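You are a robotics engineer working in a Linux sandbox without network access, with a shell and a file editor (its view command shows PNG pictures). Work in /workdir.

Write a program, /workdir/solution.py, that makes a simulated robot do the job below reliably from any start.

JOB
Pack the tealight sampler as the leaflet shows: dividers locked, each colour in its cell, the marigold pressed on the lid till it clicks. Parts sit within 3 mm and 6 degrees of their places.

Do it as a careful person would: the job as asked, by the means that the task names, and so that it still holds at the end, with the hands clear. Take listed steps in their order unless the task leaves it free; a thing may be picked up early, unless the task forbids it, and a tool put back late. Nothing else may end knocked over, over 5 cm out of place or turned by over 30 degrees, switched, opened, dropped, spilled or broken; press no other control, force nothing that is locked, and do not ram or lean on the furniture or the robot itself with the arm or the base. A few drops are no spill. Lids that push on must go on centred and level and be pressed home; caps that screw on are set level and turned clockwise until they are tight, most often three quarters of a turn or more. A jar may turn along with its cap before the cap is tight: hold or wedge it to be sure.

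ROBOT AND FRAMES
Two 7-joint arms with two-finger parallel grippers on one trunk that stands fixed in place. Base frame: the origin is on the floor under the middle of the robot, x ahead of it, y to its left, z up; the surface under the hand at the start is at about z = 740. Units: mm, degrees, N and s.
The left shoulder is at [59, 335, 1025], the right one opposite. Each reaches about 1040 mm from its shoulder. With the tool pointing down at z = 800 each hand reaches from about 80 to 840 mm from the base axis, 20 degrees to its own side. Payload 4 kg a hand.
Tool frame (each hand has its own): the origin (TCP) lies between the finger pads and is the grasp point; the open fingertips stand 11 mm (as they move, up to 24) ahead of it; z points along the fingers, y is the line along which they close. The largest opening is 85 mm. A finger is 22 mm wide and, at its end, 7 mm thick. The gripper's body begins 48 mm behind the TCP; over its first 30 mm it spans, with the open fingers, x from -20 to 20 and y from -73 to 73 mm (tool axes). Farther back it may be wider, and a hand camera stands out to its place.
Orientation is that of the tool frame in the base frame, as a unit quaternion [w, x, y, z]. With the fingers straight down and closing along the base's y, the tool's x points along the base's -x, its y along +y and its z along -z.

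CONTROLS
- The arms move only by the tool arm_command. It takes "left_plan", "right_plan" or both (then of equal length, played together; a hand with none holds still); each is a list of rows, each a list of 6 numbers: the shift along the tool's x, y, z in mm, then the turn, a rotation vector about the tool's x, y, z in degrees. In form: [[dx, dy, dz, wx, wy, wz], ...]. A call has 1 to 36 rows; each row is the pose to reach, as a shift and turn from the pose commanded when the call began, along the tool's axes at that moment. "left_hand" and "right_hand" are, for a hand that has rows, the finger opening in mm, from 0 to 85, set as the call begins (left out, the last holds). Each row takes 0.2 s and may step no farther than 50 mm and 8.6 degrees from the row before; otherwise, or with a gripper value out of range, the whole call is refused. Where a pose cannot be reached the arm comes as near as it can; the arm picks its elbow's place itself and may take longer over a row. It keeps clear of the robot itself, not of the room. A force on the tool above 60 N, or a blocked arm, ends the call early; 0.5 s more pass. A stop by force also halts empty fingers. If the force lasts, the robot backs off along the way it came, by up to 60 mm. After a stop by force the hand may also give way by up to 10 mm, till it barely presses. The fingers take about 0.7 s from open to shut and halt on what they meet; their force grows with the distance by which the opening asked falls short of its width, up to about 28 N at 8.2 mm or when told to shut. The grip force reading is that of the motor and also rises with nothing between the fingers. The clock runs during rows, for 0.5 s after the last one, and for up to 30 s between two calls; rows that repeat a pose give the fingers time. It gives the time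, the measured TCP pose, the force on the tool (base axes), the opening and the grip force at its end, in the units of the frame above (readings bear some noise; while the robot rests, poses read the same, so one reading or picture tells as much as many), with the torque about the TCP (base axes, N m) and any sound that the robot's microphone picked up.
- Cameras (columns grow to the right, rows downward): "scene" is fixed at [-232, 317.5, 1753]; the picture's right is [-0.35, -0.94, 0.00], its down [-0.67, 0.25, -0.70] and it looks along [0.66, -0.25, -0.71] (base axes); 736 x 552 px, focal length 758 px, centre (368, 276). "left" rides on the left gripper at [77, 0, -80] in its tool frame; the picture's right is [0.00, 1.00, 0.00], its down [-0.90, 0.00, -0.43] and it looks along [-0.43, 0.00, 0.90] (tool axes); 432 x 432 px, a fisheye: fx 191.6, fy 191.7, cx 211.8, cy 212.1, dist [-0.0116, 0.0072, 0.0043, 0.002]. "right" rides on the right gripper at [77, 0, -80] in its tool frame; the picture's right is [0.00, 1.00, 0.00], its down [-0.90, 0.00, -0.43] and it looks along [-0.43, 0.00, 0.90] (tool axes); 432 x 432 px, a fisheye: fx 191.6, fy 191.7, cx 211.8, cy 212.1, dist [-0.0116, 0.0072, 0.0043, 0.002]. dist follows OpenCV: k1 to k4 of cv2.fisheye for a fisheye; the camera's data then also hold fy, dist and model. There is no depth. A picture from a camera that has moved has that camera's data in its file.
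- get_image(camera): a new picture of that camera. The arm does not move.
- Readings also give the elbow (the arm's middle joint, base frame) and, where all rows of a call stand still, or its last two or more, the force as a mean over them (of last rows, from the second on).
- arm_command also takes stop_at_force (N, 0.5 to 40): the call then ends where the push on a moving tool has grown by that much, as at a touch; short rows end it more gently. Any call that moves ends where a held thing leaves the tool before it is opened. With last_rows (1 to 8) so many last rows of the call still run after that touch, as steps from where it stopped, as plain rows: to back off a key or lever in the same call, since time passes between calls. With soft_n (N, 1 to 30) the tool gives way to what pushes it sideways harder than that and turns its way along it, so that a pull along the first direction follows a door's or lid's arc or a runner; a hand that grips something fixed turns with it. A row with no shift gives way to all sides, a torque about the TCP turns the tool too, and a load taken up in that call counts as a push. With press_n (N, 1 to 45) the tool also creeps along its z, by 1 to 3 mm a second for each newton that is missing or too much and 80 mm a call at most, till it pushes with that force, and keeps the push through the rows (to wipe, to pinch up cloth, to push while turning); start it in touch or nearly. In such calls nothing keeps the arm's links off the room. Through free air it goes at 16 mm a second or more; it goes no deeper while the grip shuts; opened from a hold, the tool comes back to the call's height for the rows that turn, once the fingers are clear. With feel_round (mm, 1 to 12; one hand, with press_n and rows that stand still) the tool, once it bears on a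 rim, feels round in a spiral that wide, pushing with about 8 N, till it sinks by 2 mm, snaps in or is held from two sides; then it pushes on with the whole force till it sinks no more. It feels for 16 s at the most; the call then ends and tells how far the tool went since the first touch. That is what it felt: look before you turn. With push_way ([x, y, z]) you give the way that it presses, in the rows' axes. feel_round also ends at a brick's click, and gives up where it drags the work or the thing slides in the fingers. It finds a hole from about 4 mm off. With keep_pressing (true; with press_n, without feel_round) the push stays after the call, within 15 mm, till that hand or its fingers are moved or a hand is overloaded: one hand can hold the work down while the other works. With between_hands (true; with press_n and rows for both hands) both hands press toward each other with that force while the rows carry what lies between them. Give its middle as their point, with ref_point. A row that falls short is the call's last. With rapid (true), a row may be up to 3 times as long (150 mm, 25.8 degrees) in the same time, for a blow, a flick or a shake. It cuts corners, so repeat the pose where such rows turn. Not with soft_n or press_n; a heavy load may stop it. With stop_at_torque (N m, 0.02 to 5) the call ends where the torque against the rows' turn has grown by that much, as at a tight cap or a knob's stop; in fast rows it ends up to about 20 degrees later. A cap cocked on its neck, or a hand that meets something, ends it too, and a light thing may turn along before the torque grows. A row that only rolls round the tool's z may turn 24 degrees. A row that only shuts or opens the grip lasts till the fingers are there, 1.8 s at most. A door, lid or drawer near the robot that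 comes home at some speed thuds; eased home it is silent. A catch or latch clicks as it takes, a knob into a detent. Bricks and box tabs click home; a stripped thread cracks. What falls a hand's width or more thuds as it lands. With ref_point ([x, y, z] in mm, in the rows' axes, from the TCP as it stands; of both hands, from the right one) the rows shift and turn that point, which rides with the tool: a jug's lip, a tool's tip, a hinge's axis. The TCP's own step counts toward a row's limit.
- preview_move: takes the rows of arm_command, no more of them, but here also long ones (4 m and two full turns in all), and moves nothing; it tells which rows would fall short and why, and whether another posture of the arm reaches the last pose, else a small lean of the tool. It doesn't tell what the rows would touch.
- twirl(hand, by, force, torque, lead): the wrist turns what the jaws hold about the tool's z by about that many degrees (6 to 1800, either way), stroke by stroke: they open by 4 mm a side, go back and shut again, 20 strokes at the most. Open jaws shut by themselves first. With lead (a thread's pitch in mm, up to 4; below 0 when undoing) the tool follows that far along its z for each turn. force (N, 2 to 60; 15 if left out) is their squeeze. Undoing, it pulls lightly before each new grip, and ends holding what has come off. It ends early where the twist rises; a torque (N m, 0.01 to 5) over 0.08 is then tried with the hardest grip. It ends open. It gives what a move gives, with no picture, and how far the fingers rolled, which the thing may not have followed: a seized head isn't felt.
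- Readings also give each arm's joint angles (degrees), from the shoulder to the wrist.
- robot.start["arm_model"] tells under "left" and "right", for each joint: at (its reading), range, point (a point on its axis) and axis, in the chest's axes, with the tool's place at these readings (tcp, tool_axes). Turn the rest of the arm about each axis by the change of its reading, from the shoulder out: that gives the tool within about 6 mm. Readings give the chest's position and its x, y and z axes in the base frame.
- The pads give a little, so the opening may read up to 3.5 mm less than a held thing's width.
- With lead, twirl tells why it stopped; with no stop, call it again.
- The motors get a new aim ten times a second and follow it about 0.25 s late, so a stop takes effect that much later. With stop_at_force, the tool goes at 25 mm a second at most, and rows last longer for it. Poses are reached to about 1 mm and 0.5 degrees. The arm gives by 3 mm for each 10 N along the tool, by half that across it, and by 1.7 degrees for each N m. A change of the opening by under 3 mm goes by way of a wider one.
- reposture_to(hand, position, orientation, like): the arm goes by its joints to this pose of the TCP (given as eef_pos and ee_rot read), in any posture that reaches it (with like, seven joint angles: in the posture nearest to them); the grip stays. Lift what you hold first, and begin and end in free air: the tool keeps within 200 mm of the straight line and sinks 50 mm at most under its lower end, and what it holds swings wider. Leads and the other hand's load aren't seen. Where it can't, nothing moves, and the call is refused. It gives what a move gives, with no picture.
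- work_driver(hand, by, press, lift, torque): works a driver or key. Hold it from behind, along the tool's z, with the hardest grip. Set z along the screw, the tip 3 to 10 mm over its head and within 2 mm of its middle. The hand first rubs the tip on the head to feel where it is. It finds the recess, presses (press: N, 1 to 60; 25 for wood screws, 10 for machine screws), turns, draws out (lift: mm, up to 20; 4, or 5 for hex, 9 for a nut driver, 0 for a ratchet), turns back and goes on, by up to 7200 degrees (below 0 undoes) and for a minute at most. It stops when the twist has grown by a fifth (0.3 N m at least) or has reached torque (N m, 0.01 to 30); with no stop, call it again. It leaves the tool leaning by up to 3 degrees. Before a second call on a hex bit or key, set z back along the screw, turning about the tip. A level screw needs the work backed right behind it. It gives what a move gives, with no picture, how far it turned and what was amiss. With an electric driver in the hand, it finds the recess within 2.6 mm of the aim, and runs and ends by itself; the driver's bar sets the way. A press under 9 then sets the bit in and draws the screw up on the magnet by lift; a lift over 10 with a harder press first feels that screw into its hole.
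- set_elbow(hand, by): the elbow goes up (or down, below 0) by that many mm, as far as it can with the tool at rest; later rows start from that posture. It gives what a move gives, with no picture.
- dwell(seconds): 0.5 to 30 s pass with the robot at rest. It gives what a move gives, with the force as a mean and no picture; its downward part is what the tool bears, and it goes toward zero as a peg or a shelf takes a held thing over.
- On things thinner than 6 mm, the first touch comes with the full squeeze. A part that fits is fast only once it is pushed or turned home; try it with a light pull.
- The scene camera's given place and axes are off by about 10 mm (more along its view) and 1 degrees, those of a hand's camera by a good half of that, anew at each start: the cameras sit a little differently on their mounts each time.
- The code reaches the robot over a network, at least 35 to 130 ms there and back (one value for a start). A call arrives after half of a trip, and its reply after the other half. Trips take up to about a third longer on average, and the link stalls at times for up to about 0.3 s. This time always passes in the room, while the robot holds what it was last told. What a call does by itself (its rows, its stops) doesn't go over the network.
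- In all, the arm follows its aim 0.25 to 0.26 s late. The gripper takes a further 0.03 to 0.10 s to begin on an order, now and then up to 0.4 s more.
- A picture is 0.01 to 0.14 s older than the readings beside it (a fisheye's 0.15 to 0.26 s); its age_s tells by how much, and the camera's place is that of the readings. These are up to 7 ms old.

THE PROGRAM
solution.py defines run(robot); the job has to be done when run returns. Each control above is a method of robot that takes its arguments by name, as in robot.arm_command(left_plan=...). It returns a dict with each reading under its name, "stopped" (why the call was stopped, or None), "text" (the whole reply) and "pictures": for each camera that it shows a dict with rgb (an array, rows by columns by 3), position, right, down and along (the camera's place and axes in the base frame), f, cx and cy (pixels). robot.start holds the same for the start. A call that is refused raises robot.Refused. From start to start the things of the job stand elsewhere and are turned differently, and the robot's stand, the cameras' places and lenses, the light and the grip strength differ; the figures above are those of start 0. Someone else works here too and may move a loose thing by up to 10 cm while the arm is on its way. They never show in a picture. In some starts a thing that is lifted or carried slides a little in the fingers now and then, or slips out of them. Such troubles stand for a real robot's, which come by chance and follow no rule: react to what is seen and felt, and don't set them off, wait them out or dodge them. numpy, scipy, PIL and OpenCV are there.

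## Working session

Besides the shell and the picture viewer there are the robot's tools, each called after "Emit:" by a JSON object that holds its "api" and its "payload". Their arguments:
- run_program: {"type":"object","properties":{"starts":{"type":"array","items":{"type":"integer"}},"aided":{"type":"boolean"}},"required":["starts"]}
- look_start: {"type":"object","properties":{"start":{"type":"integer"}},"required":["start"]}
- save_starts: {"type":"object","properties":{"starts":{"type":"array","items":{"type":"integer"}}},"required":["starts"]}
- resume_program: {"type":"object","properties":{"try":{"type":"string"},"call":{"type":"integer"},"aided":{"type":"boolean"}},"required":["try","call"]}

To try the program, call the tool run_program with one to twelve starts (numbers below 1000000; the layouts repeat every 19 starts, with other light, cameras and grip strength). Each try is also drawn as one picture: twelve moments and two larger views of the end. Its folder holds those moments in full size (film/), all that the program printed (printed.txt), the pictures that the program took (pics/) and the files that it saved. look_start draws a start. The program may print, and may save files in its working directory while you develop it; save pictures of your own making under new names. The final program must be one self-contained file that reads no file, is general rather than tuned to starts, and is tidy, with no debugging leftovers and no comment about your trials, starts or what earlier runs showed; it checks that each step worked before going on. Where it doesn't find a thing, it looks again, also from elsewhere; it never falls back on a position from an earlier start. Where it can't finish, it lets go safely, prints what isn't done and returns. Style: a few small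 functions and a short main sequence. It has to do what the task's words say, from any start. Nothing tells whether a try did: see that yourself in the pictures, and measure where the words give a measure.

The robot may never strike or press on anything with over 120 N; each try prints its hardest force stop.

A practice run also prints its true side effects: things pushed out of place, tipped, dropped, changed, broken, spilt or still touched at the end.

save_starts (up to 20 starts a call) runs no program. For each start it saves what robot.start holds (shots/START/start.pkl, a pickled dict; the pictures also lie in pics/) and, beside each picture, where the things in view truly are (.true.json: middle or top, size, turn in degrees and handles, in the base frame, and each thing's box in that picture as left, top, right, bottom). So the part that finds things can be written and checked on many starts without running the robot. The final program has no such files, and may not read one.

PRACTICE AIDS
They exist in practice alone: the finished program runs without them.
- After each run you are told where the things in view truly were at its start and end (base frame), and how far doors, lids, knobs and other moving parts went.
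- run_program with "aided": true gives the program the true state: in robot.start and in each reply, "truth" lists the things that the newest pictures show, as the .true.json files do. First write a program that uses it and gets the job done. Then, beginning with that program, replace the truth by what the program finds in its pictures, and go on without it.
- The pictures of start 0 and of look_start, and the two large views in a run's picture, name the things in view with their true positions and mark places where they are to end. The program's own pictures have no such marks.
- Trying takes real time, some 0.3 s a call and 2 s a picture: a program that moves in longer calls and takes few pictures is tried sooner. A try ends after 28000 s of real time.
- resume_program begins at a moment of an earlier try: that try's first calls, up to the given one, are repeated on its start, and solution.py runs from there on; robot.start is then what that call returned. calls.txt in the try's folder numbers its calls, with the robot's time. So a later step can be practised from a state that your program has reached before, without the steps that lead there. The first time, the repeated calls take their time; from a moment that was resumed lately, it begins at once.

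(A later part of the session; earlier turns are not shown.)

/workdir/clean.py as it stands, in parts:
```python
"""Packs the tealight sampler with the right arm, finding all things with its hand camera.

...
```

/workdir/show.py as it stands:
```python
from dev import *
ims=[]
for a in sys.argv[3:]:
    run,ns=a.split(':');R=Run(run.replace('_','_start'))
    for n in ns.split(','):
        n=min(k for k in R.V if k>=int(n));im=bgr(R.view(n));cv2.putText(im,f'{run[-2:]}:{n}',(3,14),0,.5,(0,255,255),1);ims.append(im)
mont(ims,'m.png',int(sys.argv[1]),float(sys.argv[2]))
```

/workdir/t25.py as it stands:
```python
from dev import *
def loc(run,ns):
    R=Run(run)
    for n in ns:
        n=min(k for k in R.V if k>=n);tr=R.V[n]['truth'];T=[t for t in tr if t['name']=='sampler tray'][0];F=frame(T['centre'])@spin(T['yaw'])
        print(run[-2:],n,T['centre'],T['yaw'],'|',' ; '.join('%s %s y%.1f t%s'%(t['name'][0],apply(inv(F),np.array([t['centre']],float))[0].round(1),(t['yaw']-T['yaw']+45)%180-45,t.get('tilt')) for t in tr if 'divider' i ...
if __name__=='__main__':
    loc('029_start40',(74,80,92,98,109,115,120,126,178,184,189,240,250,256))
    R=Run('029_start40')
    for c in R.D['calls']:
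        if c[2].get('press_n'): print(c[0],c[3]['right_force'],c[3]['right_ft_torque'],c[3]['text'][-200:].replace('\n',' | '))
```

```bash
cd /workdir; for d in runs/030_start*; do echo "== $d"; grep -aE "CRASH|TROUBLE|SKIP|NOTE" $d/log.txt | sed -E 's/ \[ *-?[0-9]+ +-?[0-9]+ +-?[0-9]+ +-?[0-9]+ +-?[0-9]+ +-?[0-9]+ +-?[0-9]+\]$//; s/ tealight//; s/yaw 0.0 //' | cut -c1-120 | uniq -f2 | head -32; done
```

```text
== runs/030_start39
 128  306 TROUBLE injected drop rose at [-24.  66.]
 155  354 NOTE tumbled rose [ 395. -508.  768.] tilt 86 way -13 vs true [-0.1 -0.2  1.4] tilt 90
 179  397 NOTE tumbled rose [ 398. -771.  758.] tilt 177 way 106 vs true [-0.4  0.3  1.9] tilt 180
 203  444 NOTE tumbled rose [ 401. -769.  768.] tilt 89 way 40 vs true [ 0.1 -0.1  0.9] tilt 90
 287  590 NOTE tumbled rose [ 396. -771.  769.] tilt 88 way 41 vs true [ -28.9 -204.2    9.6] tilt 0
 296  610 TROUBLE injected turn rose 0.52
 326  669 NOTE tumbled rose [ 399. -771.  758.] tilt 177 way 35 vs true [ -26.4 -203.7   -1.4] tilt 0
 349  716 NOTE tumbled rose [ 399. -768.  768.] tilt 87 way 39 vs true [ -26.3 -200.8    9. ] tilt 0
 387  788 TROUBLE injected drop rose at [80. 80.]
 402  819 TROUBLE no rose is in sight
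 427  867 NOTE tumbled rose [ 432. -440.  778.] tilt 2 way -177 vs true [-1.  -1.   1.3] tilt 3
 462  922 TROUBLE injected drop lavender at [-71. -68.]
 490  972 NOTE tumbled lavender [ 524. -597.  778.] tilt 3 way 127 vs true [-0.9 -1.3  1.4] tilt 2
 541 1056 TROUBLE injected drop lavender at [-14. -68.]
 569 1107 NOTE tumbled lavender [ 571. -545.  768.] tilt 89 way -15 vs true [-0.2 -0.4  0.9] tilt 90
 608 1177 TROUBLE injected drop lavender at [93. -3.]
 637 1234 NOTE tumbled lavender [ 510. -403.  767.] tilt 83 way 78 vs true [-0.3  0.6  0.3] tilt 90
 674 1299 TROUBLE injected drop mint at [-12.  11.]
 701 1346 NOTE tumbled mint [ 475. -531.  769.] tilt 38 way -53 vs true [-0.4 -0.9 -0.5] tilt 41
 739 1412 TROUBLE injected drop mint at [  5. -83.]
 765 1462 NOTE tumbled mint [ 567. -525.  767.] tilt 87 way -13 vs true [ 0.1 -0.8  0.3] tilt 90
 802 1527 TROUBLE injected drop mint at [-89.  44.]
 829 1578 NOTE tumbled mint [ 420. -608.  766.] tilt 46 way -103 vs true [-0.7 -1.3 -0.6] tilt 49
 869 1648 TROUBLE injected drop mint at [-52. -63.]
 896 1696 NOTE tumbled mint [ 531. -568.  778.] tilt 5 way -126 vs true [-1.  -0.5  0.7] tilt 3
 923 1740 NOTE wick touch 3.0532586445714287
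 926 1745 NOTE wick gap 0.3
 927 1746 TROUBLE end of experiment
 929 1749 NOTE cpu 194 {'t_arm': 1466, 't_rep': 7, 't_get': 327, 't_set': 130}
== runs/030_start40
  93  232 TROUBLE the short divider left the fingers
 120  292 NOTE found short divider [ 321. -662.  773.   -1.    0.] vs true [-0.6 -0.4  0.1] yaw -0.2 tilt 0
 172  412 TROUBLE injected drop rose at [-90.  78.]
 200  468 NOTE tumbled rose [ 387. -555.  767.] tilt 39 way -93 vs true [-0.6 -0.4  1.3] tilt 45
 258  566 TROUBLE injected drop rose at [61. 36.]
 290  626 TROUBLE no rose is in sight
 372  801 TROUBLE fill_cell
 372  801 SKIP cell 11
 386  826 TROUBLE injected drop lavender at [-19. -57.]
 440  929 TROUBLE injected turn lavender 0.63
 472  990 NOTE tumbled lavender [ 514. -650.  769.] tilt 91 way -121 vs true [  14.9 -178.    10.1] tilt 0
 495 1035 NOTE tumbled lavender [ 518. -651.  757.] tilt 180 way 127 vs true [  18.7 -179.3   -2.1] tilt 0
 518 1081 NOTE tumbled lavender [ 520. -649.  769.] tilt 91 way -140 vs true [  20.9 -177.1   10.1] tilt 0
 545 1132 NOTE tumbled lavender [ 516. -651.  757.] tilt 179 way 118 vs true [  17.2 -179.    -2.1] tilt 0
 571 1184 NOTE tumbled lavender [ 519. -649.  769.] tilt 91 way -140 vs true [  20.5 -177.     9.5] tilt 0
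 580 1206 TROUBLE the lavender does not come to lie wick up
 609 1265 NOTE tumbled lavender [ 520. -649.  757.] tilt 180 way -101 vs true [  21.3 -177.2   -1.6] tilt 0
 633 1312 NOTE tumbled lavender [ 522. -653.  768.] tilt 90 way -140 vs true [  23.3 -181.2    9.4] tilt 0
 657 1358 NOTE tumbled lavender [ 517. -650.  757.] tilt 180 way -28 vs true [  17.7 -177.7   -2.1] tilt 0
 684 1412 NOTE tumbled lavender [ 519. -647.  768.] tilt 90 way -139 vs true [  20.  -174.7    9.4] tilt 0
 710 1460 NOTE tumbled lavender [ 519. -651.  757.] tilt 176 way -148 vs true [  20.2 -178.6   -2.4] tilt 0
 720 1487 TROUBLE the lavender does not come to lie wick up
 751 1546 NOTE tumbled lavender [ 512. -655.  769.] tilt 89 way -123 vs true [  13.3 -182.8    9.7] tilt 0
 795 1622 TROUBLE no lavender is in sight
 870 1780 TROUBLE fill_cell
 870 1780 SKIP cell 10
 884 1802 TROUBLE injected drop mint at [-45.  10.]
 911 1851 NOTE tumbled mint [ 455. -466.  771.] tilt 128 way 55 vs true [-0.6  0.1 -0.4] tilt 126
 952 1927 TROUBLE injected drop mint at [-108.   51.]
 980 1980 NOTE tumbled mint [ 405. -561.  766.] tilt 37 way -89 vs true [-0.5 -0.5 -0.5] tilt 39
1026 2060 TROUBLE a cell does not hold its mint
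1109 2229 TROUBLE fill_cell
== runs/030_start42
 140  326 TROUBLE injected turn rose 0.61
 167  375 NOTE tumbled rose [ 615. -281.  768.] tilt 96 way 103 vs true [ 0.2 -0.1  1.3] tilt 90
 207  446 TROUBLE injected drop rose at [ 91. -44.]
 237  497 NOTE tumbled rose [ 595. -373.  771.] tilt 87 way -74 vs true [ 95.9 119.1  12.1] tilt 0
 278  573 TROUBLE injected drop rose at [ 14. -70.]
 304  624 NOTE tumbled rose [ 632. -419.  767.] tilt 38 way -4 vs true [ 0.6 -0.5  0.7] tilt 44
 373  738 TROUBLE injected drop lavender at [30.  1.]
 411  816 TROUBLE injected drop lavender at [46. 20.]
 437  864 NOTE tumbled lavender [ 541. -373.  780.] tilt 33 way -96 vs true [-0.1 -0.4  3.7] tilt 2
 464  909 TROUBLE no lavender is in sight
 533 1065 TROUBLE fill_cell
 533 1065 SKIP cell 10
 546 1090 TROUBLE injected drop mint at [ 60. -23.]
 570 1135 NOTE tumbled mint [ 586. -381.  776.] tilt 7 way -168 vs true [ 0.6 -0.6  0.3] tilt 3
 611 1195 TROUBLE a cell does not hold its mint
 681 1353 TROUBLE fill_cell
 681 1353 SKIP cell 6
 707 1407 TROUBLE injected turn mint 0.65
 733 1459 NOTE tumbled mint [616. -80. 768.] tilt 89 way 121 vs true [-0.1  1.   0.7] tilt 90
 765 1518 NOTE wick touch 3.3114255160007815
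 768 1523 NOTE wick gap 0.1
 769 1524 TROUBLE end of experiment
 771 1526 NOTE cpu 215 {'t_arm': 1285, 't_rep': 7, 't_get': 273, 't_set': 101, 't_dwe': 5}
== runs/030_start51
 135  338 TROUBLE injected drop rose at [-91.  37.]
 161  385 NOTE tumbled rose [ 384. -469.  779.] tilt 8 way -5 vs true [ -44.  -300.9   22.6] tilt 0
 196  441 TROUBLE injected drop rose at [ 82. -58.]
 222  489 NOTE tumbled rose [ 571. -549.  779.] tilt 6 way -11 vs true [-0.4 -0.1  1.6] tilt 0
 257  543 TROUBLE injected drop rose at [-20.  35.]
 288  604 TROUBLE no rose is in sight
 364  766 TROUBLE fill_cell
 364  766 SKIP cell 11
 366  770 TROUBLE a cell does not hold its lavender
 444  937 TROUBLE fill_cell
 444  937 SKIP cell 1
 473  979 TROUBLE injected drop lavender at [105.  44.]
 500 1029 NOTE tumbled lavender [ 623. -456.  747.] tilt 178 way -55 vs true [ 0.6 -0.2 -0.8] tilt 180
 523 1079 NOTE tumbled lavender [ 515. -692.  767.] tilt 88 way -118 vs true [-0.5 -1.1  0.4] tilt 90
 561 1147 TROUBLE injected drop lavender at [ 95. -58.]
 588 1194 NOTE tumbled lavender [ 571. -551.  778.] tilt 11 way -11 vs true [-0.7 -0.   0.8] tilt 0
 624 1247 TROUBLE injected drop mint at [-53. -27.]
 650 1294 NOTE tumbled mint [ 429. -539.  776.] tilt 2 way 33 vs true [-0.3  0.5 -0. ] tilt 0
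 689 1354 NOTE tumbled mint [ 221. -148.  754.] tilt 16 way 169 vs true [-1.   0.5 -0.7] tilt 24
 697 1372 TROUBLE injected drop mint at [ 14. -71.]
 726 1424 NOTE tumbled mint [ 512. -581.  757.] tilt 2 way 164 vs true [0.  0.2 0.9] tilt 0
 787 1522 NOTE wick touch 3.4291643191328376
 790 1527 NOTE wick gap 0.0
 791 1528 TROUBLE end of experiment
 793 1530 NOTE cpu 216 {'t_arm': 1324, 't_rep': 7, 't_get': 294, 't_set': 116, 't_dwe': 6}
== runs/030_start52
  27   70 TROUBLE the views of the tray do not agree
 134  329 TROUBLE the short divider does not sit in its slot
 161  383 NOTE found short divider [ 462. -452.  775.  156.    0.] vs true [0.7 0.8 0.1] yaw 0.5 tilt 0
 205  482 TROUBLE injected drop rose at [ 22. -44.]
 262  583 TROUBLE injected drop rose at [ 90. -63.]
 291  638 NOTE tumbled rose [ 568. -347.  768.] tilt 87 way 61 vs true [46.7 78.9  8.9] tilt 0
 316  681 TROUBLE no rose is in sight
 391  844 TROUBLE fill_cell
 391  844 SKIP cell 11
 439  920 TROUBLE injected drop lavender at [-59.  58.]
 466  968 NOTE tumbled lavender [ 389. -463.  779.] tilt 2 way -54 vs true [ 1.3 -0.7  1.8] tilt 2
 491 1004 TROUBLE a cell does not hold its lavender
 568 1163 TROUBLE fill_cell
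 568 1163 SKIP cell 10
 600 1212 TROUBLE injected drop mint at [-100.   24.]
 627 1265 NOTE tumbled mint [ 399. -521.  769.] tilt 91 way -117 vs true [ 0.3 -0.4  1.7] tilt 90
 668 1340 TROUBLE injected drop mint at [-106.   -3.]
 719 1432 NOTE wick touch 3.247683779480667
 722 1437 NOTE wick gap 0.0
 723 1438 TROUBLE end of experiment
 725 1440 NOTE cpu 223 {'t_arm': 1175, 't_rep': 6, 't_get': 273, 't_set': 146, 't_dwe': 2}
== runs/030_start53
  53  136 TROUBLE the long divider left the fingers
  82  207 NOTE found long divider [ 334. -449.  768.   90.    0.] vs true [ 0.1 -0.4 -0.2] yaw 0.2 tilt 0
 107  274 TROUBLE the short divider left the fingers
 133  330 NOTE found short divider [ 365. -621.  772.    0.    0.] vs true [-2.5  0.4 -0.5] tilt 0
 215  524 TROUBLE injected drop rose at [61. 38.]
 242  577 NOTE tumbled rose [ 562. -378.  769.] tilt 34 way -36 vs true [ 0.8 -0.5  0.1] tilt 41
 247  586 TROUBLE the rose left the fingers
 274  646 TROUBLE injected drop rose at [-43. -80.]
 330  750 TROUBLE injected drop lavender at [40.  1.]
 358  807 NOTE tumbled lavender [ 547. -415.  776.] tilt 3 way 38 vs true [ 137.8 -264.8   20.4] tilt 0
 393  865 TROUBLE injected drop lavender at [ 78. -20.]
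 420  918 NOTE tumbled lavender [ 566. -425.  770.] tilt 87 way 153 vs true [-0.1  0.4  0.3] tilt 90
 473 1026 TROUBLE injected turn lavender 0.66
 499 1080 NOTE tumbled lavender [ 569. -211.  768.] tilt 89 way 104 vs true [0.1 0.3 0.9] tilt 90
 548 1172 TROUBLE the mint is not where it was
 573 1225 TROUBLE injected drop mint at [-21.  -2.]
 659 1381 NOTE tumbled mint [ 572. -128.  768.] tilt 86 way 121 vs true [-0.6  0.4  1. ] tilt 90
 668 1403 TROUBLE injected turn mint 0.53
 695 1456 NOTE tumbled mint [ 566. -131.  757.] tilt 177 way -139 vs true [-0.1 -0.5  0.9] tilt 180
 718 1506 NOTE tumbled mint [ 567. -134.  768.] tilt 89 way -61 vs true [ 1.  -1.1  0.8] tilt 90
 748 1562 NOTE wick touch 2.743382195701656
 751 1567 NOTE wick gap 0.0
 752 1568 TROUBLE end of experiment
 754 1571 NOTE cpu 230 {'t_arm': 1358, 't_rep': 6, 't_get': 280, 't_set': 107, 't_dwe': 4}
== runs/030_start56
 160  361 TROUBLE the rose left the fingers
 236  493 TROUBLE injected drop lavender at [20. -3.]
 295  617 TROUBLE injected turn lavender 0.61
 322  672 NOTE tumbled lavender [ 568. -289.  767.] tilt 85 way 79 vs true [0.2 0.7 0.1] tilt 90
 342  711 TROUBLE the lavender left the fingers
 389  797 TROUBLE injected drop lavender at [-100.   51.]
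 415  850 NOTE tumbled lavender [ 457. -600.  768.] tilt 91 way -79 vs true [0.1 0.5 1.3] tilt 90
 442  899 TROUBLE no lavender is in sight
 520 1071 TROUBLE fill_cell
 520 1071 SKIP cell 10
 555 1138 TROUBLE the mint does not go into its cell
 595 1246 TROUBLE fill_cell
 595 1246 SKIP cell 5
 601 1258 TROUBLE a cell does not hold its mint
 673 1420 TROUBLE fill_cell
 673 1420 SKIP cell 6
 695 1463 NOTE wick touch -2.0242183520144863
 698 1468 NOTE wick gap 0.0
 699 1469 TROUBLE end of experiment
 701 1472 NOTE cpu 186 {'t_arm': 1542, 't_rep': 7, 't_get': 242, 't_set': 84, 't_dwe': 33}
== runs/030_start57
 139  319 TROUBLE the short divider does not sit in its slot
 169  379 NOTE found short divider [681. -39. 773.  53.   5.] vs true [ 3.1  0.5 -0.4] yaw -0.3 tilt 14
 212  463 TROUBLE injected drop rose at [101.  -3.]
 238  519 NOTE tumbled rose [629.   3. 766.] tilt 41 way 160 vs true [-0.4 -0.1 -0.9] tilt 47
 242  530 TROUBLE the tumbled was not gripped well
 271  594 NOTE tumbled rose [653.  15. 766.] tilt 33 way 149 vs true [-0.3 -0.  -0.4] tilt 39
 306  654 TROUBLE injected drop rose at [-98.  17.]
 332  700 NOTE tumbled rose [ 757. -167.  780.] tilt 8 way -5 vs true [ 1.7 -0.2  3.3] tilt 3
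 374  768 TROUBLE injected drop rose at [ 80. -70.]
 403  824 NOTE tumbled rose [699.  27. 780.] tilt 4 way 33 vs true [62.2 91.1 21. ] tilt 0
 440  879 TROUBLE injected drop lavender at [92. 24.]
 467  932 NOTE tumbled lavender [616. -26. 766.] tilt 46 way 135 vs true [ 0.3  0.5 -0.6] tilt 48
 523 1029 TROUBLE the place for the lavender is out of reach
 559 1096 TROUBLE injected turn lavender 0.63
 586 1147 NOTE tumbled lavender [513. 213. 768.] tilt 86 way 159 vs true [-0.4  0.2  1.2] tilt 90
 654 1264 TROUBLE injected turn mint 0.62
 697 1347 NOTE tumbled mint [552. 171. 768.] tilt 86 way 158 vs true [0.2 0.2 1.1] tilt 90
 748 1441 NOTE tumbled mint [551. 170. 769.] tilt 94 way 119 vs true [ 0.3 -1.   1.5] tilt 90
 758 1464 TROUBLE injected turn mint 0.51
 810 1556 NOTE wick touch 3.2999999999999545
 813 1561 NOTE wick gap 0.0
 814 1562 TROUBLE end of experiment
 816 1564 NOTE cpu 180 {'t_arm': 1439, 't_rep': 7, 't_get': 272, 't_dwe': 53, 't_set': 53}
```

```bash
cd /workdir; cat > lg.sh <<'E'
#!/bin/bash
# lg.sh RUN_START from to
awk -v a=$2 -v b=$3 '$1>=a && $1<=b' /workdir/runs/${1/_/_start}/log.txt | grep -avE "PRINT|search (ribbon|marigold)|genexpr" | sed -E 's/ tealight//; s/ +/ /g; s/ 0\.0[0-9]\([-0-9,]+\)//g' | cut -c1-${4:-150}
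E
chmod +x lg.sh; ./lg.sh 030_42 411 480 | grep -v search; ./lg.sh 030_52 262 330| grep -v search; ./lg.sh 030_56 389 450| grep -v search; python3 show.py 4 0.9 030_42:428,437,458,475 030_52:280,291,310,330 030_56:404,415,436,455
```

```text
 411 816 TROUBLE injected drop lavender at [46. 20.] [-15 37 -10 101 9 43 65]
 425 846 fit measure_tray tray q1.00 [ 547 -429 769 85 0] d [ 0.6 -0.1 0.5] vs true [-0.5 -0.2 0.3] yaw 0.5 tilt 0 
 425 846 PICK lavender
 425 846 plan lean 0 skew 0 span 487 effort 0.5
 427 850 fit take_tealight laven q1.00 [ 541 -373 781 0 0] d [ 2. -6.7] vs true [ 0.3 -0.1 -2.8] yaw 0.0 tilt 2 
 435 860 blots q 0.75
 437 864 NOTE tumbled lavender [ 541. -373. 780.] tilt 33 way -96 vs true [-0.1 -0.4 3.7] yaw 0.0 tilt 2
 437 864 plan lean -5 skew 0 span 490 effort 0.3
 440 872 touch 3 left -1.1 err [ 1. -0. 1. -0.1 -0.1 -0.1] gap 52.3 q [ 31 99 -35 49 -59]
 445 883 touch 3 left 2.7 stopped err [ 1.3 -0.2 -2.4 -0.2 0. 0.3] gap 37.9 q [ 22 104 25 20 -83]
 447 886 plan lean 0 skew 0 span 562 effort 0.0
 450 890 fit take_tealight laven q1.00 [ 623 -287 763 0 0] d [-0.6 -0.2] vs true [ 0.4 -0.8 -0.5] yaw 0.0 tilt 0 
 450 890 plan lean 0 skew 0 span 568 effort 0.0
 452 893 fit measure_disc laven q0.80 [ 623 -286 763 0 0] d [-0.6 0.7] vs true [-0.1 -0.1 -0.5] yaw 0.0 tilt 0 
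 452 893 plan lean 0 skew 0 span 568 effort 0.0
 454 896 touch 3 left 0.1 err [-1. -0.3 -0.1 0. -0.3 -0.2] gap 50.5 q [-16 79 16 51 -56]
 458 901 fit still_there tray q0.99 [ 547 -429 769 85 0] d [ 0.1 -0.7 -0.1] vs true [ 0.2 -0.2 0.3] yaw 0.3 tilt 0 
 460 904 touch 3 left -0.4 err [ 0.2 0.3 0.4 0.3 -0.1 0.1] gap 38.1 q [-15 96 14 42 -53]
 464 909 fit measure_tray tray q1.00 [ 546 -429 769 85 0] d [ 0.2 0.2 -0. ] vs true [-0.6 -0. 0.3] yaw 0.5 tilt 0 
 464 909 STEP fill_cell 10
 464 909 PICK lavender
 464 909 TROUBLE no lavender is in sight [-32 30 -28 105 18 49 -17]
 480 941 fit measure_tray tray q1.00 [ 546 -429 769 85 0] d [ 0.2 -0.1 0. ] vs true [-0.5 0.2 0.3] yaw 0.5 tilt 0 
 480 941 PICK lavender
 480 941 TROUBLE no lavender is in sight [-17 27 -8 106 5 48 -4]
 262 583 TROUBLE injected drop rose at [ 90. -63.] [-1 49 2 74 6 70 25]
 277 614 fit measure_tray tray q1.00 [ 469 -428 769 65 0] d [-0.4 0.1 -0. ] vs true [ 0.3 -0. 0.3] yaw 0.0 tilt 0 
 277 614 PICK rose
 277 614 plan lean -5 skew 0 span 529 effort 0.2
 280 621 fit take_tealight rose q0.27 [ 563 -355 781 0 0] d [0.8 2.1] vs true [42. 70.9 14.2] yaw 0.0 tilt 0 
 288 631 blots q 0.88
 291 638 NOTE tumbled rose [ 568. -347. 768.] tilt 87 way 61 vs true [46.7 78.9 8.9] yaw 0.0 tilt 0
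 291 638 plan lean -15 skew 0 span 553 effort 0.2
 294 644 touch 3 left -0.3 err [ 0.3 -0. 0.2 -0.1 -0. 0. ] gap 52.0 q [ 8 84 8 56 52]
 298 655 touch 3 left -2.1 stopped err [-1.9 0.6 0.9 -0.1 0.2 -0.2] gap 37.4 q [-13 64 -34 80 137]
 300 658 plan lean 5 skew 0 span 524 effort 0.1
 302 662 fit take_tealight rose q0.97 [ 359 -769 763 0 0] d [0.3 0.8] vs true [ -42.6 -299.4 -3.5] yaw 0.0 tilt 0 
 302 662 plan lean 0 skew 0 span 535 effort 0.0
 304 664 fit measure_disc rose q0.78 [ 358 -770 763 0 0] d [-1. -0.1] vs true [ -43.6 -299.5 -3.5] yaw 0.0 tilt 0 
 304 664 plan lean 0 skew 0 span 535 effort 0.0
 306 667 touch 3 left -0.9 err [-1. 0.2 0.9 0. -0.1 -0.1] gap 49.8 q [ 15 88 -15 46 78]
 310 673 fit still_there tray q1.00 [ 470 -428 769 65 0] d [-0. -0.8 0. ] vs true [ 1.1 -0.4 0.3] yaw 0.1 tilt 0 
 312 676 touch 3 left -0.5 err [-0.4 -0.8 0.5 0.1 0.1 0.1] gap 37.5 q [ 14 104 -14 38 51]
 316 681 fit measure_tray tray q1.00 [ 470 -428 769 65 0] d [ 0.2 -0.2 0. ] vs true [0.6 0.1 0.3] yaw 0.1 tilt 0 
 316 681 STEP fill_cell 11
 316 681 PICK rose
 316 681 TROUBLE no rose is in sight [ 8 20 27 121 -13 42 15]
 389 797 TROUBLE injected drop lavender at [-100. 51.] [-25 36 12 101 -10 44 19]
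 403 827 fit measure_tray tray q1.00 [ 491 -477 769 96 0] d [-0. -0.2 0. ] vs true [ 0.7 -0.1 0.6] yaw 0.1 tilt 0 
 403 827 PICK lavender
 403 827 plan lean -10 skew 0 span 521 effort 0.4
 405 834 fit take_tealight laven q0.35 [ 457 -601 763 0 0] d [ 1.3 -0.2] vs true [ 0.5 -0.3 -11.5] yaw 0.0 tilt 90 
 413 845 blots q 0.86
 415 850 NOTE tumbled lavender [ 457. -600. 768.] tilt 91 way -79 vs true [0.1 0.5 1.3] yaw 0.0 tilt 90
 415 850 plan lean -25 skew 0 span 584 effort 0.2
 418 855 touch 3 left 0.0 err [ 1. 0.6 -0.5 -0. -0.2 0.1] gap 52.5 q [ -2 75 -13 72 -29]
 422 866 touch 3 left -2.1 stopped err [-2.3 0.1 0.4 0. 0.3 -0. ] gap 38.1 q [ 40 66 12 69 -118]
 424 869 plan lean 0 skew 0 span 565 effort 0.1
 427 875 fit take_tealight laven q1.00 [ 409 -770 763 0 0] d [ 0.6 -1. ] vs true [ 0.7 0.4 -0.5] yaw 0.0 tilt 0 
 427 875 plan lean 0 skew 0 span 564 effort 0.0
 429 877 fit measure_disc laven q0.82 [ 409 -769 763 0 0] d [0.3 0.8] vs true [ 1.1 1.2 -0.5] yaw 0.0 tilt 0 
 429 877 plan lean 0 skew 0 span 564 effort 0.0
 431 881 touch 3 left -0.2 err [-0.5 0.9 0.2 0.2 -0.1 -0.2] gap 50.3 q [-14 81 14 49 -78]
 435 888 fit still_there tray q1.00 [ 490 -477 769 96 0] d [ 0.1 0.3 -0. ] vs true [0.4 0. 0.6] yaw 0.0 tilt 0 
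 437 891 touch 3 left -1.0 err [ 0.1 -0.6 1. -0.3 -0. 0.1] gap 38.0 q [-21 108 22 37 -93]
 442 899 fit measure_tray tray q1.00 [ 490 -477 769 96 0] d [ 0.1 0.3 -0.1] vs true [ 0.4 -0. 0.6] yaw 0.0 tilt 0 
 442 899 STEP fill_cell 10
 442 899 PICK lavender
 442 899 TROUBLE no lavender is in sight [-46 27 -36 113 22 47 -21]
```

View /workdir/m.png

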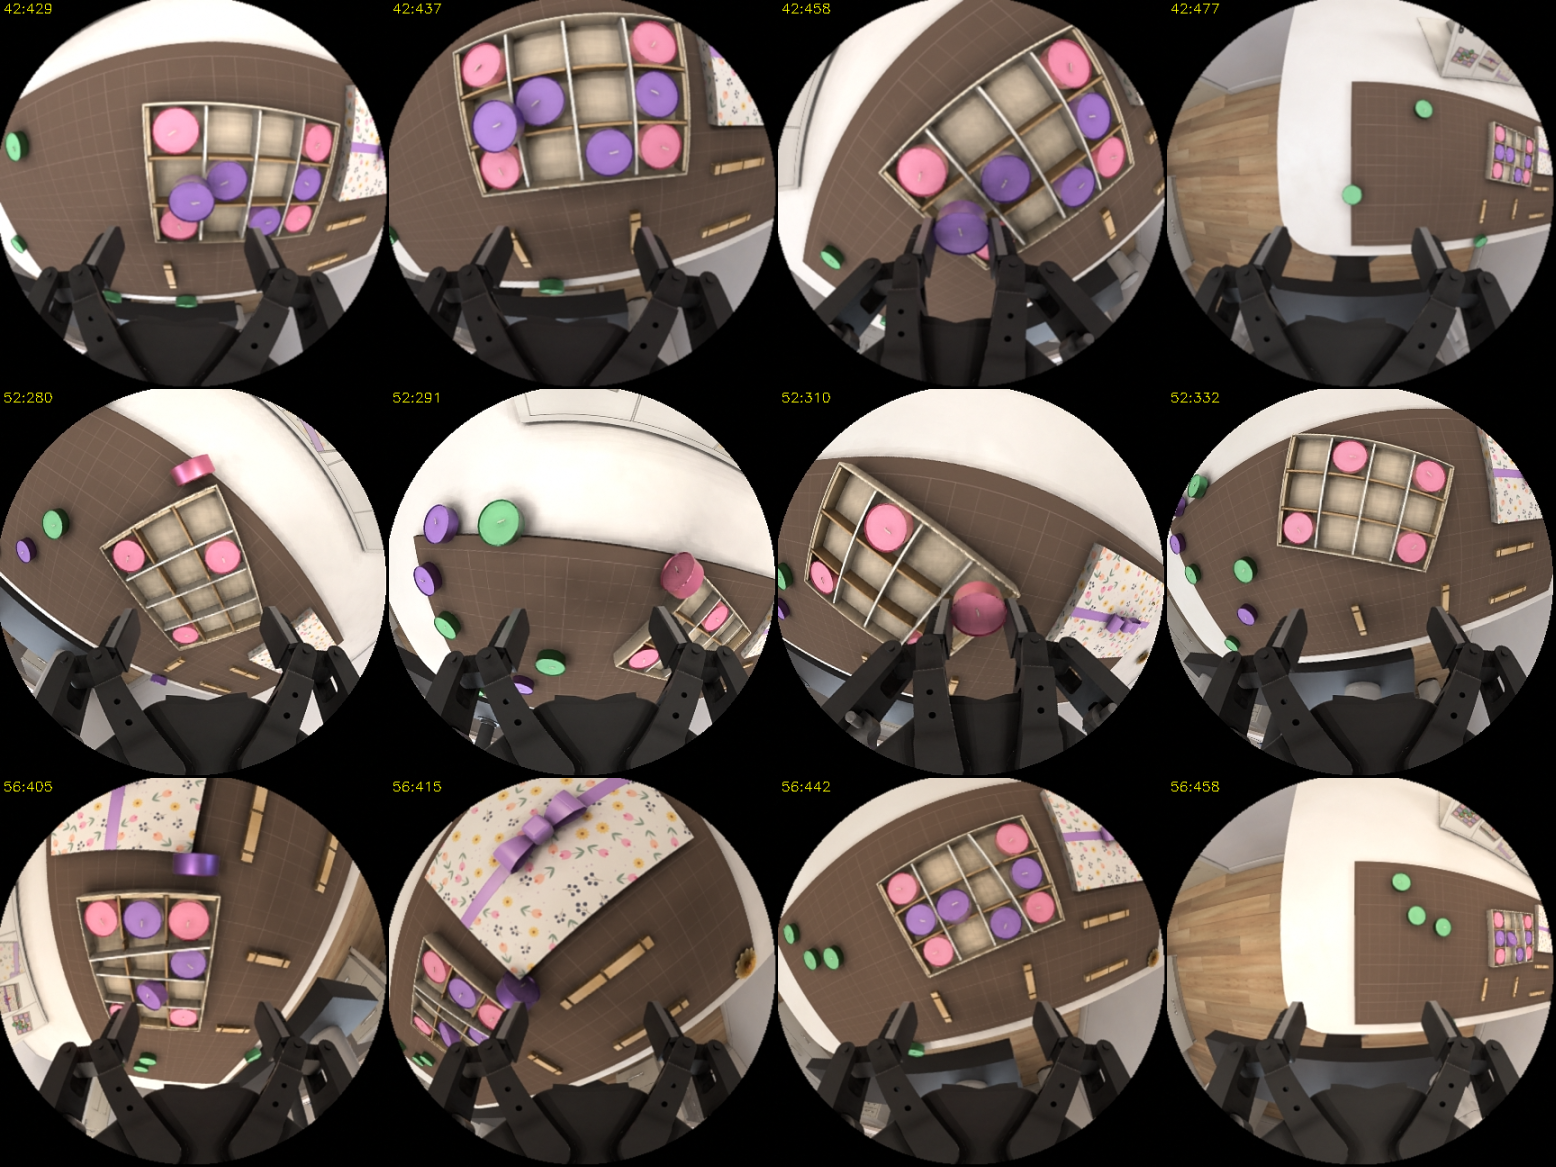

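```bash
cd /workdir; ./lg.sh 030_56 60 260 | grep -vE "search|plan|fit (measure |take|measure_disc)|PICK" | head -70; python3 - <<'E'
from t25 import *
loc('030_start56',(85,95,105,110,125,140,260,400,550,600))
E
python3 show.py 4 0.9 030_56:120,135,250,555 030_40:272,288,472,518
```

```text
 60 155 sway 2.5 left -0.2 err [-1.4 0.2 0.5 -0.4 0.1 -0. ] gap 2.1
 65 163 fit measure_tray tray q1.00 [ 490 -474 769 97 0] d [ 2.1 0.3 -0. ] vs true [ 0. -0.1 0.6] yaw 0.1 tilt 0 
 67 171 touch 4 left -0.2 stopped err [ 1.5 -0.1 0.2 -0.2 -0. 0.1] gap 0.0 q [ 16 100 -16 41 -51]
 67 171 STEP lock_divider short divider
 72 182 touch 3 left -0.2 err [-1.5 -0.6 0.2 0.2 0. -0.2] gap 15.3 q [ -5 110 5 33 39]
 76 187 fit still_there tray q1.00 [ 490 -474 769 97 0] d [-0.3 -0.3 -0. ] vs true [ 0.3 -0.5 0.6] yaw 0.1 tilt 0 
 79 201 sway 2.5 left 0.2 err [-0.7 -0.7 -0.2 0.1 0. -0.2] gap 2.1
 83 206 fit measure_tray tray q1.00 [ 489 -473 769 97 0] d [ 1.1 1. -0.2] vs true [-0.1 -0.2 0.6] yaw -0.2 tilt 0 
 86 214 touch 4 left -0.2 stopped err [-0.2 2.3 0.2 0.1 0. 0.1] gap 0.0 q [ -5 104 6 37 21]
 86 214 STEP lock_divider short divider
 91 223 touch 3 left -0.2 err [ 0.9 1.5 0.2 -0. 0.3 -0.1] gap 15.0 q [ -4 104 4 36 44]
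 95 229 fit still_there tray q1.00 [ 489 -474 769 97 0] d [-0.6 0.2 0.1] vs true [-0.2 -0.8 0.6] yaw -0.1 tilt 0 
 98 242 sway 2.5 left 7.9 err [ 0.8 -0.1 -7.9 -0.1 0.1 -0.4] gap 2.0
 102 248 fit measure_tray tray q1.00 [ 490 -478 769 96 0] d [-4.5 -0.7 -1. ] vs true [0.1 0.4 0.6] yaw -0.2 tilt 0 
 104 253 touch 4 left 7.4 stopped err [-0.2 0.9 -7.4 -0.1 -0.2 0.1] gap 0.0 q [-4 99 5 41 26]
 106 261 sway 5 left 6.0 err [-0.1 2. -6. -0.3 -0.1 -0. ] gap 0.0
 108 263 fit measure_tray tray q1.00 [ 490 -477 769 96 0] d [ 0.5 -0. 0. ] vs true [0.1 0.8 0.6] yaw -0.2 tilt 0 
 110 269 touch 4 left 7.0 stopped err [-0.5 1.1 -7. 0.1 -0.1 0.4] gap 0.2 q [-4 99 4 41 26]
 111 272 sway 5 left 1.9 err [ 0. 1. -1.9 -0.2 0.1 0.4] gap 0.2
 113 275 fit measure_tray tray q1.00 [ 490 -478 769 96 0] d [-0.5 0.1 0. ] vs true [0. 0.4 0.6] yaw -0.2 tilt 0 
 115 281 touch 4 left 1.8 stopped err [ 0.8 1.5 -1.8 0.2 0.1 0.2] gap 0.4 q [-4 99 4 40 26]
 115 281 STEP lock_divider short divider
 120 290 touch 3 left -1.1 err [-1.3 -0.4 1.1 -0.3 -0. -0.1] gap 15.1 q [-3 98 4 39 48]
 124 296 fit still_there tray q1.00 [ 490 -478 769 96 0] d [ 0.1 -0.2 0. ] vs true [0.2 0.4 0.6] yaw -0.1 tilt 0 
 127 310 sway 2.5 left -0.0 err [ 0.4 -0.7 0. -0.1 -0. -0. ] gap 1.9
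 131 316 fit measure_tray tray q1.00 [ 490 -477 769 96 0] d [0.5 0.1 0.1] vs true [-0.1 -0.1 0.6] yaw -0.1 tilt 0 
 133 321 touch 4 left -0.2 stopped err [-0.4 -1.6 0.2 0.3 0.1 0.1] gap 0.0 q [ -3 107 3 35 16]
 133 321 STEP fill_cell 0
 139 330 touch 3 left -0.9 err [0.2 0.7 0.9 0.1 0. 0.1] gap 50.6 q [ -4 111 4 31 4]
 143 336 fit still_there tray q1.00 [ 490 -477 769 96 0] d [-0.3 -0. 0.1] vs true [-0.1 -0.4 0.6] yaw 0.1 tilt 0 
 145 339 touch 3 left -0.5 err [ 0.9 0.7 0.5 -0. -0. 0.1] gap 38.2 q [ -4 105 4 36 32]
 150 345 fit measure_tray tray q1.00 [ 490 -478 769 96 0] d [-0.4 0.3 -0.1] vs true [-0.3 -0.5 0.6] yaw -0.1 tilt 0 
 150 345 STEP fill_cell 3
 157 356 touch 3 left -1.0 err [ 0.1 0.6 1. 0.2 -0.2 0. ] gap 50.4 q [ 2 89 -2 44 -26]
 160 361 STOP stopped in row 11 (right hand): the held thing left the tool; the commanded pose is now the measured one
 160 361 TROUBLE the rose left the fingers [-16 35 2 104 -2 42 -4]
 174 391 fit measure_tray tray q1.00 [ 490 -477 769 96 0] d [ 0.3 -0.2 0. ] vs true [-0.2 -0.2 0.6] yaw -0.1 tilt 0 
 180 402 touch 3 left 0.8 err [ 0.3 -0.9 -0.8 -0.2 0. 0. ] gap 50.4 q [ 2 92 -2 42 -20]
 184 407 fit still_there tray q1.00 [ 490 -477 769 96 0] d [ 0.2 -0.1 -0.1] vs true [-0.1 -0. 0.6] yaw -0.2 tilt 0 
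 186 410 touch 3 left -0.2 err [ 1. 1.1 0.2 -0.1 -0.1 0.3] gap 37.6 q [ 3 117 -3 30 -9]
 190 414 fit measure_tray tray q1.00 [ 489 -477 769 96 0] d [0. 0.4 0. ] vs true [-0.6 -0.2 0.6] yaw -0.1 tilt 0 
 190 414 STEP fill_cell 8
 197 427 touch 3 left -0.4 err [ 1.1 -0. 0.3 -0.1 0.1 -0.1] gap 50.0 q [-10 124 10 28 -18]
 201 434 fit still_there tray q1.00 [ 490 -478 769 96 0] d [-0.5 -0.6 -0.1] vs true [ 0.1 -0.7 0.6] yaw -0.2 tilt 0 
 203 436 touch 3 left 0.1 err [-1.2 0.9 0. 0.1 0.2 -0.1] gap 37.8 q [-9 83 12 54 29]
 207 442 fit measure_tray tray q1.00 [ 490 -477 769 96 0] d [-0.2 -0.3 0. ] vs true [-0.2 -0.5 0.6] yaw -0.0 tilt 0 
 207 442 STEP fill_cell 11
 215 458 touch 3 left 1.4 err [-1.6 1.7 -0.7 0.1 -0.2 0.2] gap 50.2 q [-14 66 31 80 30]
 219 465 fit still_there tray q1.00 [ 490 -477 769 96 0] d [-0.1 -0.5 -0.1] vs true [ 0.3 -0.5 0.6] yaw -0.1 tilt 0 
 222 470 touch 3 left 0.7 err [ 0.3 -0.5 -0.8 0.2 -0.1 -0.2] gap 37.5 q [-15 98 21 45 55]
 226 477 fit measure_tray tray q1.00 [ 490 -477 769 96 0] d [ 0. 0.1 -0. ] vs true [-0.3 -0.5 0.6] yaw -0.1 tilt 0 
 226 477 STEP fill_cell 1
 232 487 touch 3 left 2.4 err [-1.2 -0.5 -2.3 -0.1 0.3 -0.3] gap 50.0 q [ 2 132 2 27 9]
 236 493 TROUBLE injected drop lavender at [20. -3.] [-15 41 3 90 -2 59 4]
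 251 525 fit measure_tray tray q1.00 [ 490 -477 769 96 0] d [ 0.4 -0.3 -0. ] vs true [ 0. -0. 0.6] yaw -0.1 tilt 0 
 251 525 fit read_cells laven q0.73 [ 485 -452 766 96 0] d [2.5 2.2] vs true [-158.8 -295.4 5.4] yaw 0.0 tilt 15 
 259 544 touch 3 left -0.4 err [-0.5 -0.1 0.4 0.1 -0. 0.1] gap 50.3 q [ -6 133 11 22 -43]
56 88 [489.0, -473.0, 758.0] 97.0 | l [ -0.7 -22.1   1. ] y0.0 t0 ; l [-1.2 23.3  1. ] y0.0 t0 ; s [-1.   0.1  1. ] y90.0 t0
56 95 [489.0, -473.0, 758.0] 97.0 | l [ -0.7 -22.1   1. ] y0.0 t0 ; l [-1.2 23.3  1. ] y0.0 t0 ; s [-1.   0.1  1. ] y90.0 t0 ; s [-43.3   0.3  27. ] y90.0 t1
56 108 [490.0, -478.0, 758.0] 96.0 | l [  0.7 -22.2   1. ] y0.0 t0 ; l [ 1.3 22.   1. ] y0.0 t0 ; s [ 1.  -0.1  1. ] y90.0 t0 ; s [-38.2  -0.    9. ] y92.0 t0
56 113 [490.0, -478.0, 758.0] 96.0 | l [  0.6 -23.2   1. ] y0.0 t0 ; l [ 1.3 22.   1. ] y0.0 t0 ; s [ 1.  -0.1  1. ] y90.0 t0 ; s [-38.2  -0.    9. ] y91.0 t0
56 131 [490.0, -477.0, 758.0] 96.0 | l [ -0.3 -22.1   1. ] y0.0 t0 ; l [ 0.3 22.1  1. ] y0.0 t0 ; s [0. 0. 1.] y90.0 t0 ; s [-38.2  -0.    9. ] y91.0 t0 ; s [45.2 -0.7  1. ] y90.0 t0
56 143 [490.0, -477.0, 758.0] 96.0 | l [ -0.3 -22.1   1. ] y0.0 t0 ; l [ 0.3 22.1  1. ] y0.0 t0 ; s [0. 0. 1.] y90.0 t0 ; s [-38.2  -0.    9. ] y91.0 t0 ; s [45.2 -0.7  1. ] y90.0 t0
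56 263 [490.0, -477.0, 758.0] 96.0 | l [ -0.3 -22.1   1. ] y0.0 t0 ; l [ 0.4 23.1  1. ] y0.0 t2 ; s [0. 0. 1.] y90.0 t0 ; s [-38.1   1.    9. ] y91.0 t0 ; s [45.3  0.3  1. ] y90.0 t0
56 400 [490.0, -477.0, 758.0] 96.0 | l [ -0.4 -23.1   1. ] y0.0 t2 ; l [ 0.3 22.1  1. ] y0.0 t1 ; s [-0.1 -1.   1. ] y90.0 t1 ; s [-35.2  -0.3   9. ] y100.0 t0 ; s [45.2 -0.7  1. ] y90.0 t0
56 551 [488.0, -477.0, 758.0] 96.0 | l [ -0.3 -22.1   1. ] y-1.0 t0 ; l [ 0.3 22.1  1. ] y0.0 t0 ; s [-0.  0.  1.] y90.0 t4 ; s [-37.1   0.9   9. ] y101.0 t0 ; s [45.2 -0.7  1. ] y89.0 t4
56 605 [488.0, -477.0, 758.0] 96.0 | l [  0.7 -22.2   1. ] y-1.0 t0 ; l [ 0.4 23.1  1. ] y0.0 t1 ; s [-0.  0.  1.] y90.0 t1 ; s [-33.1   0.5  10. ] y87.0 t89 ; s [45.2 -0.7  1. ] y89.0 t0
```

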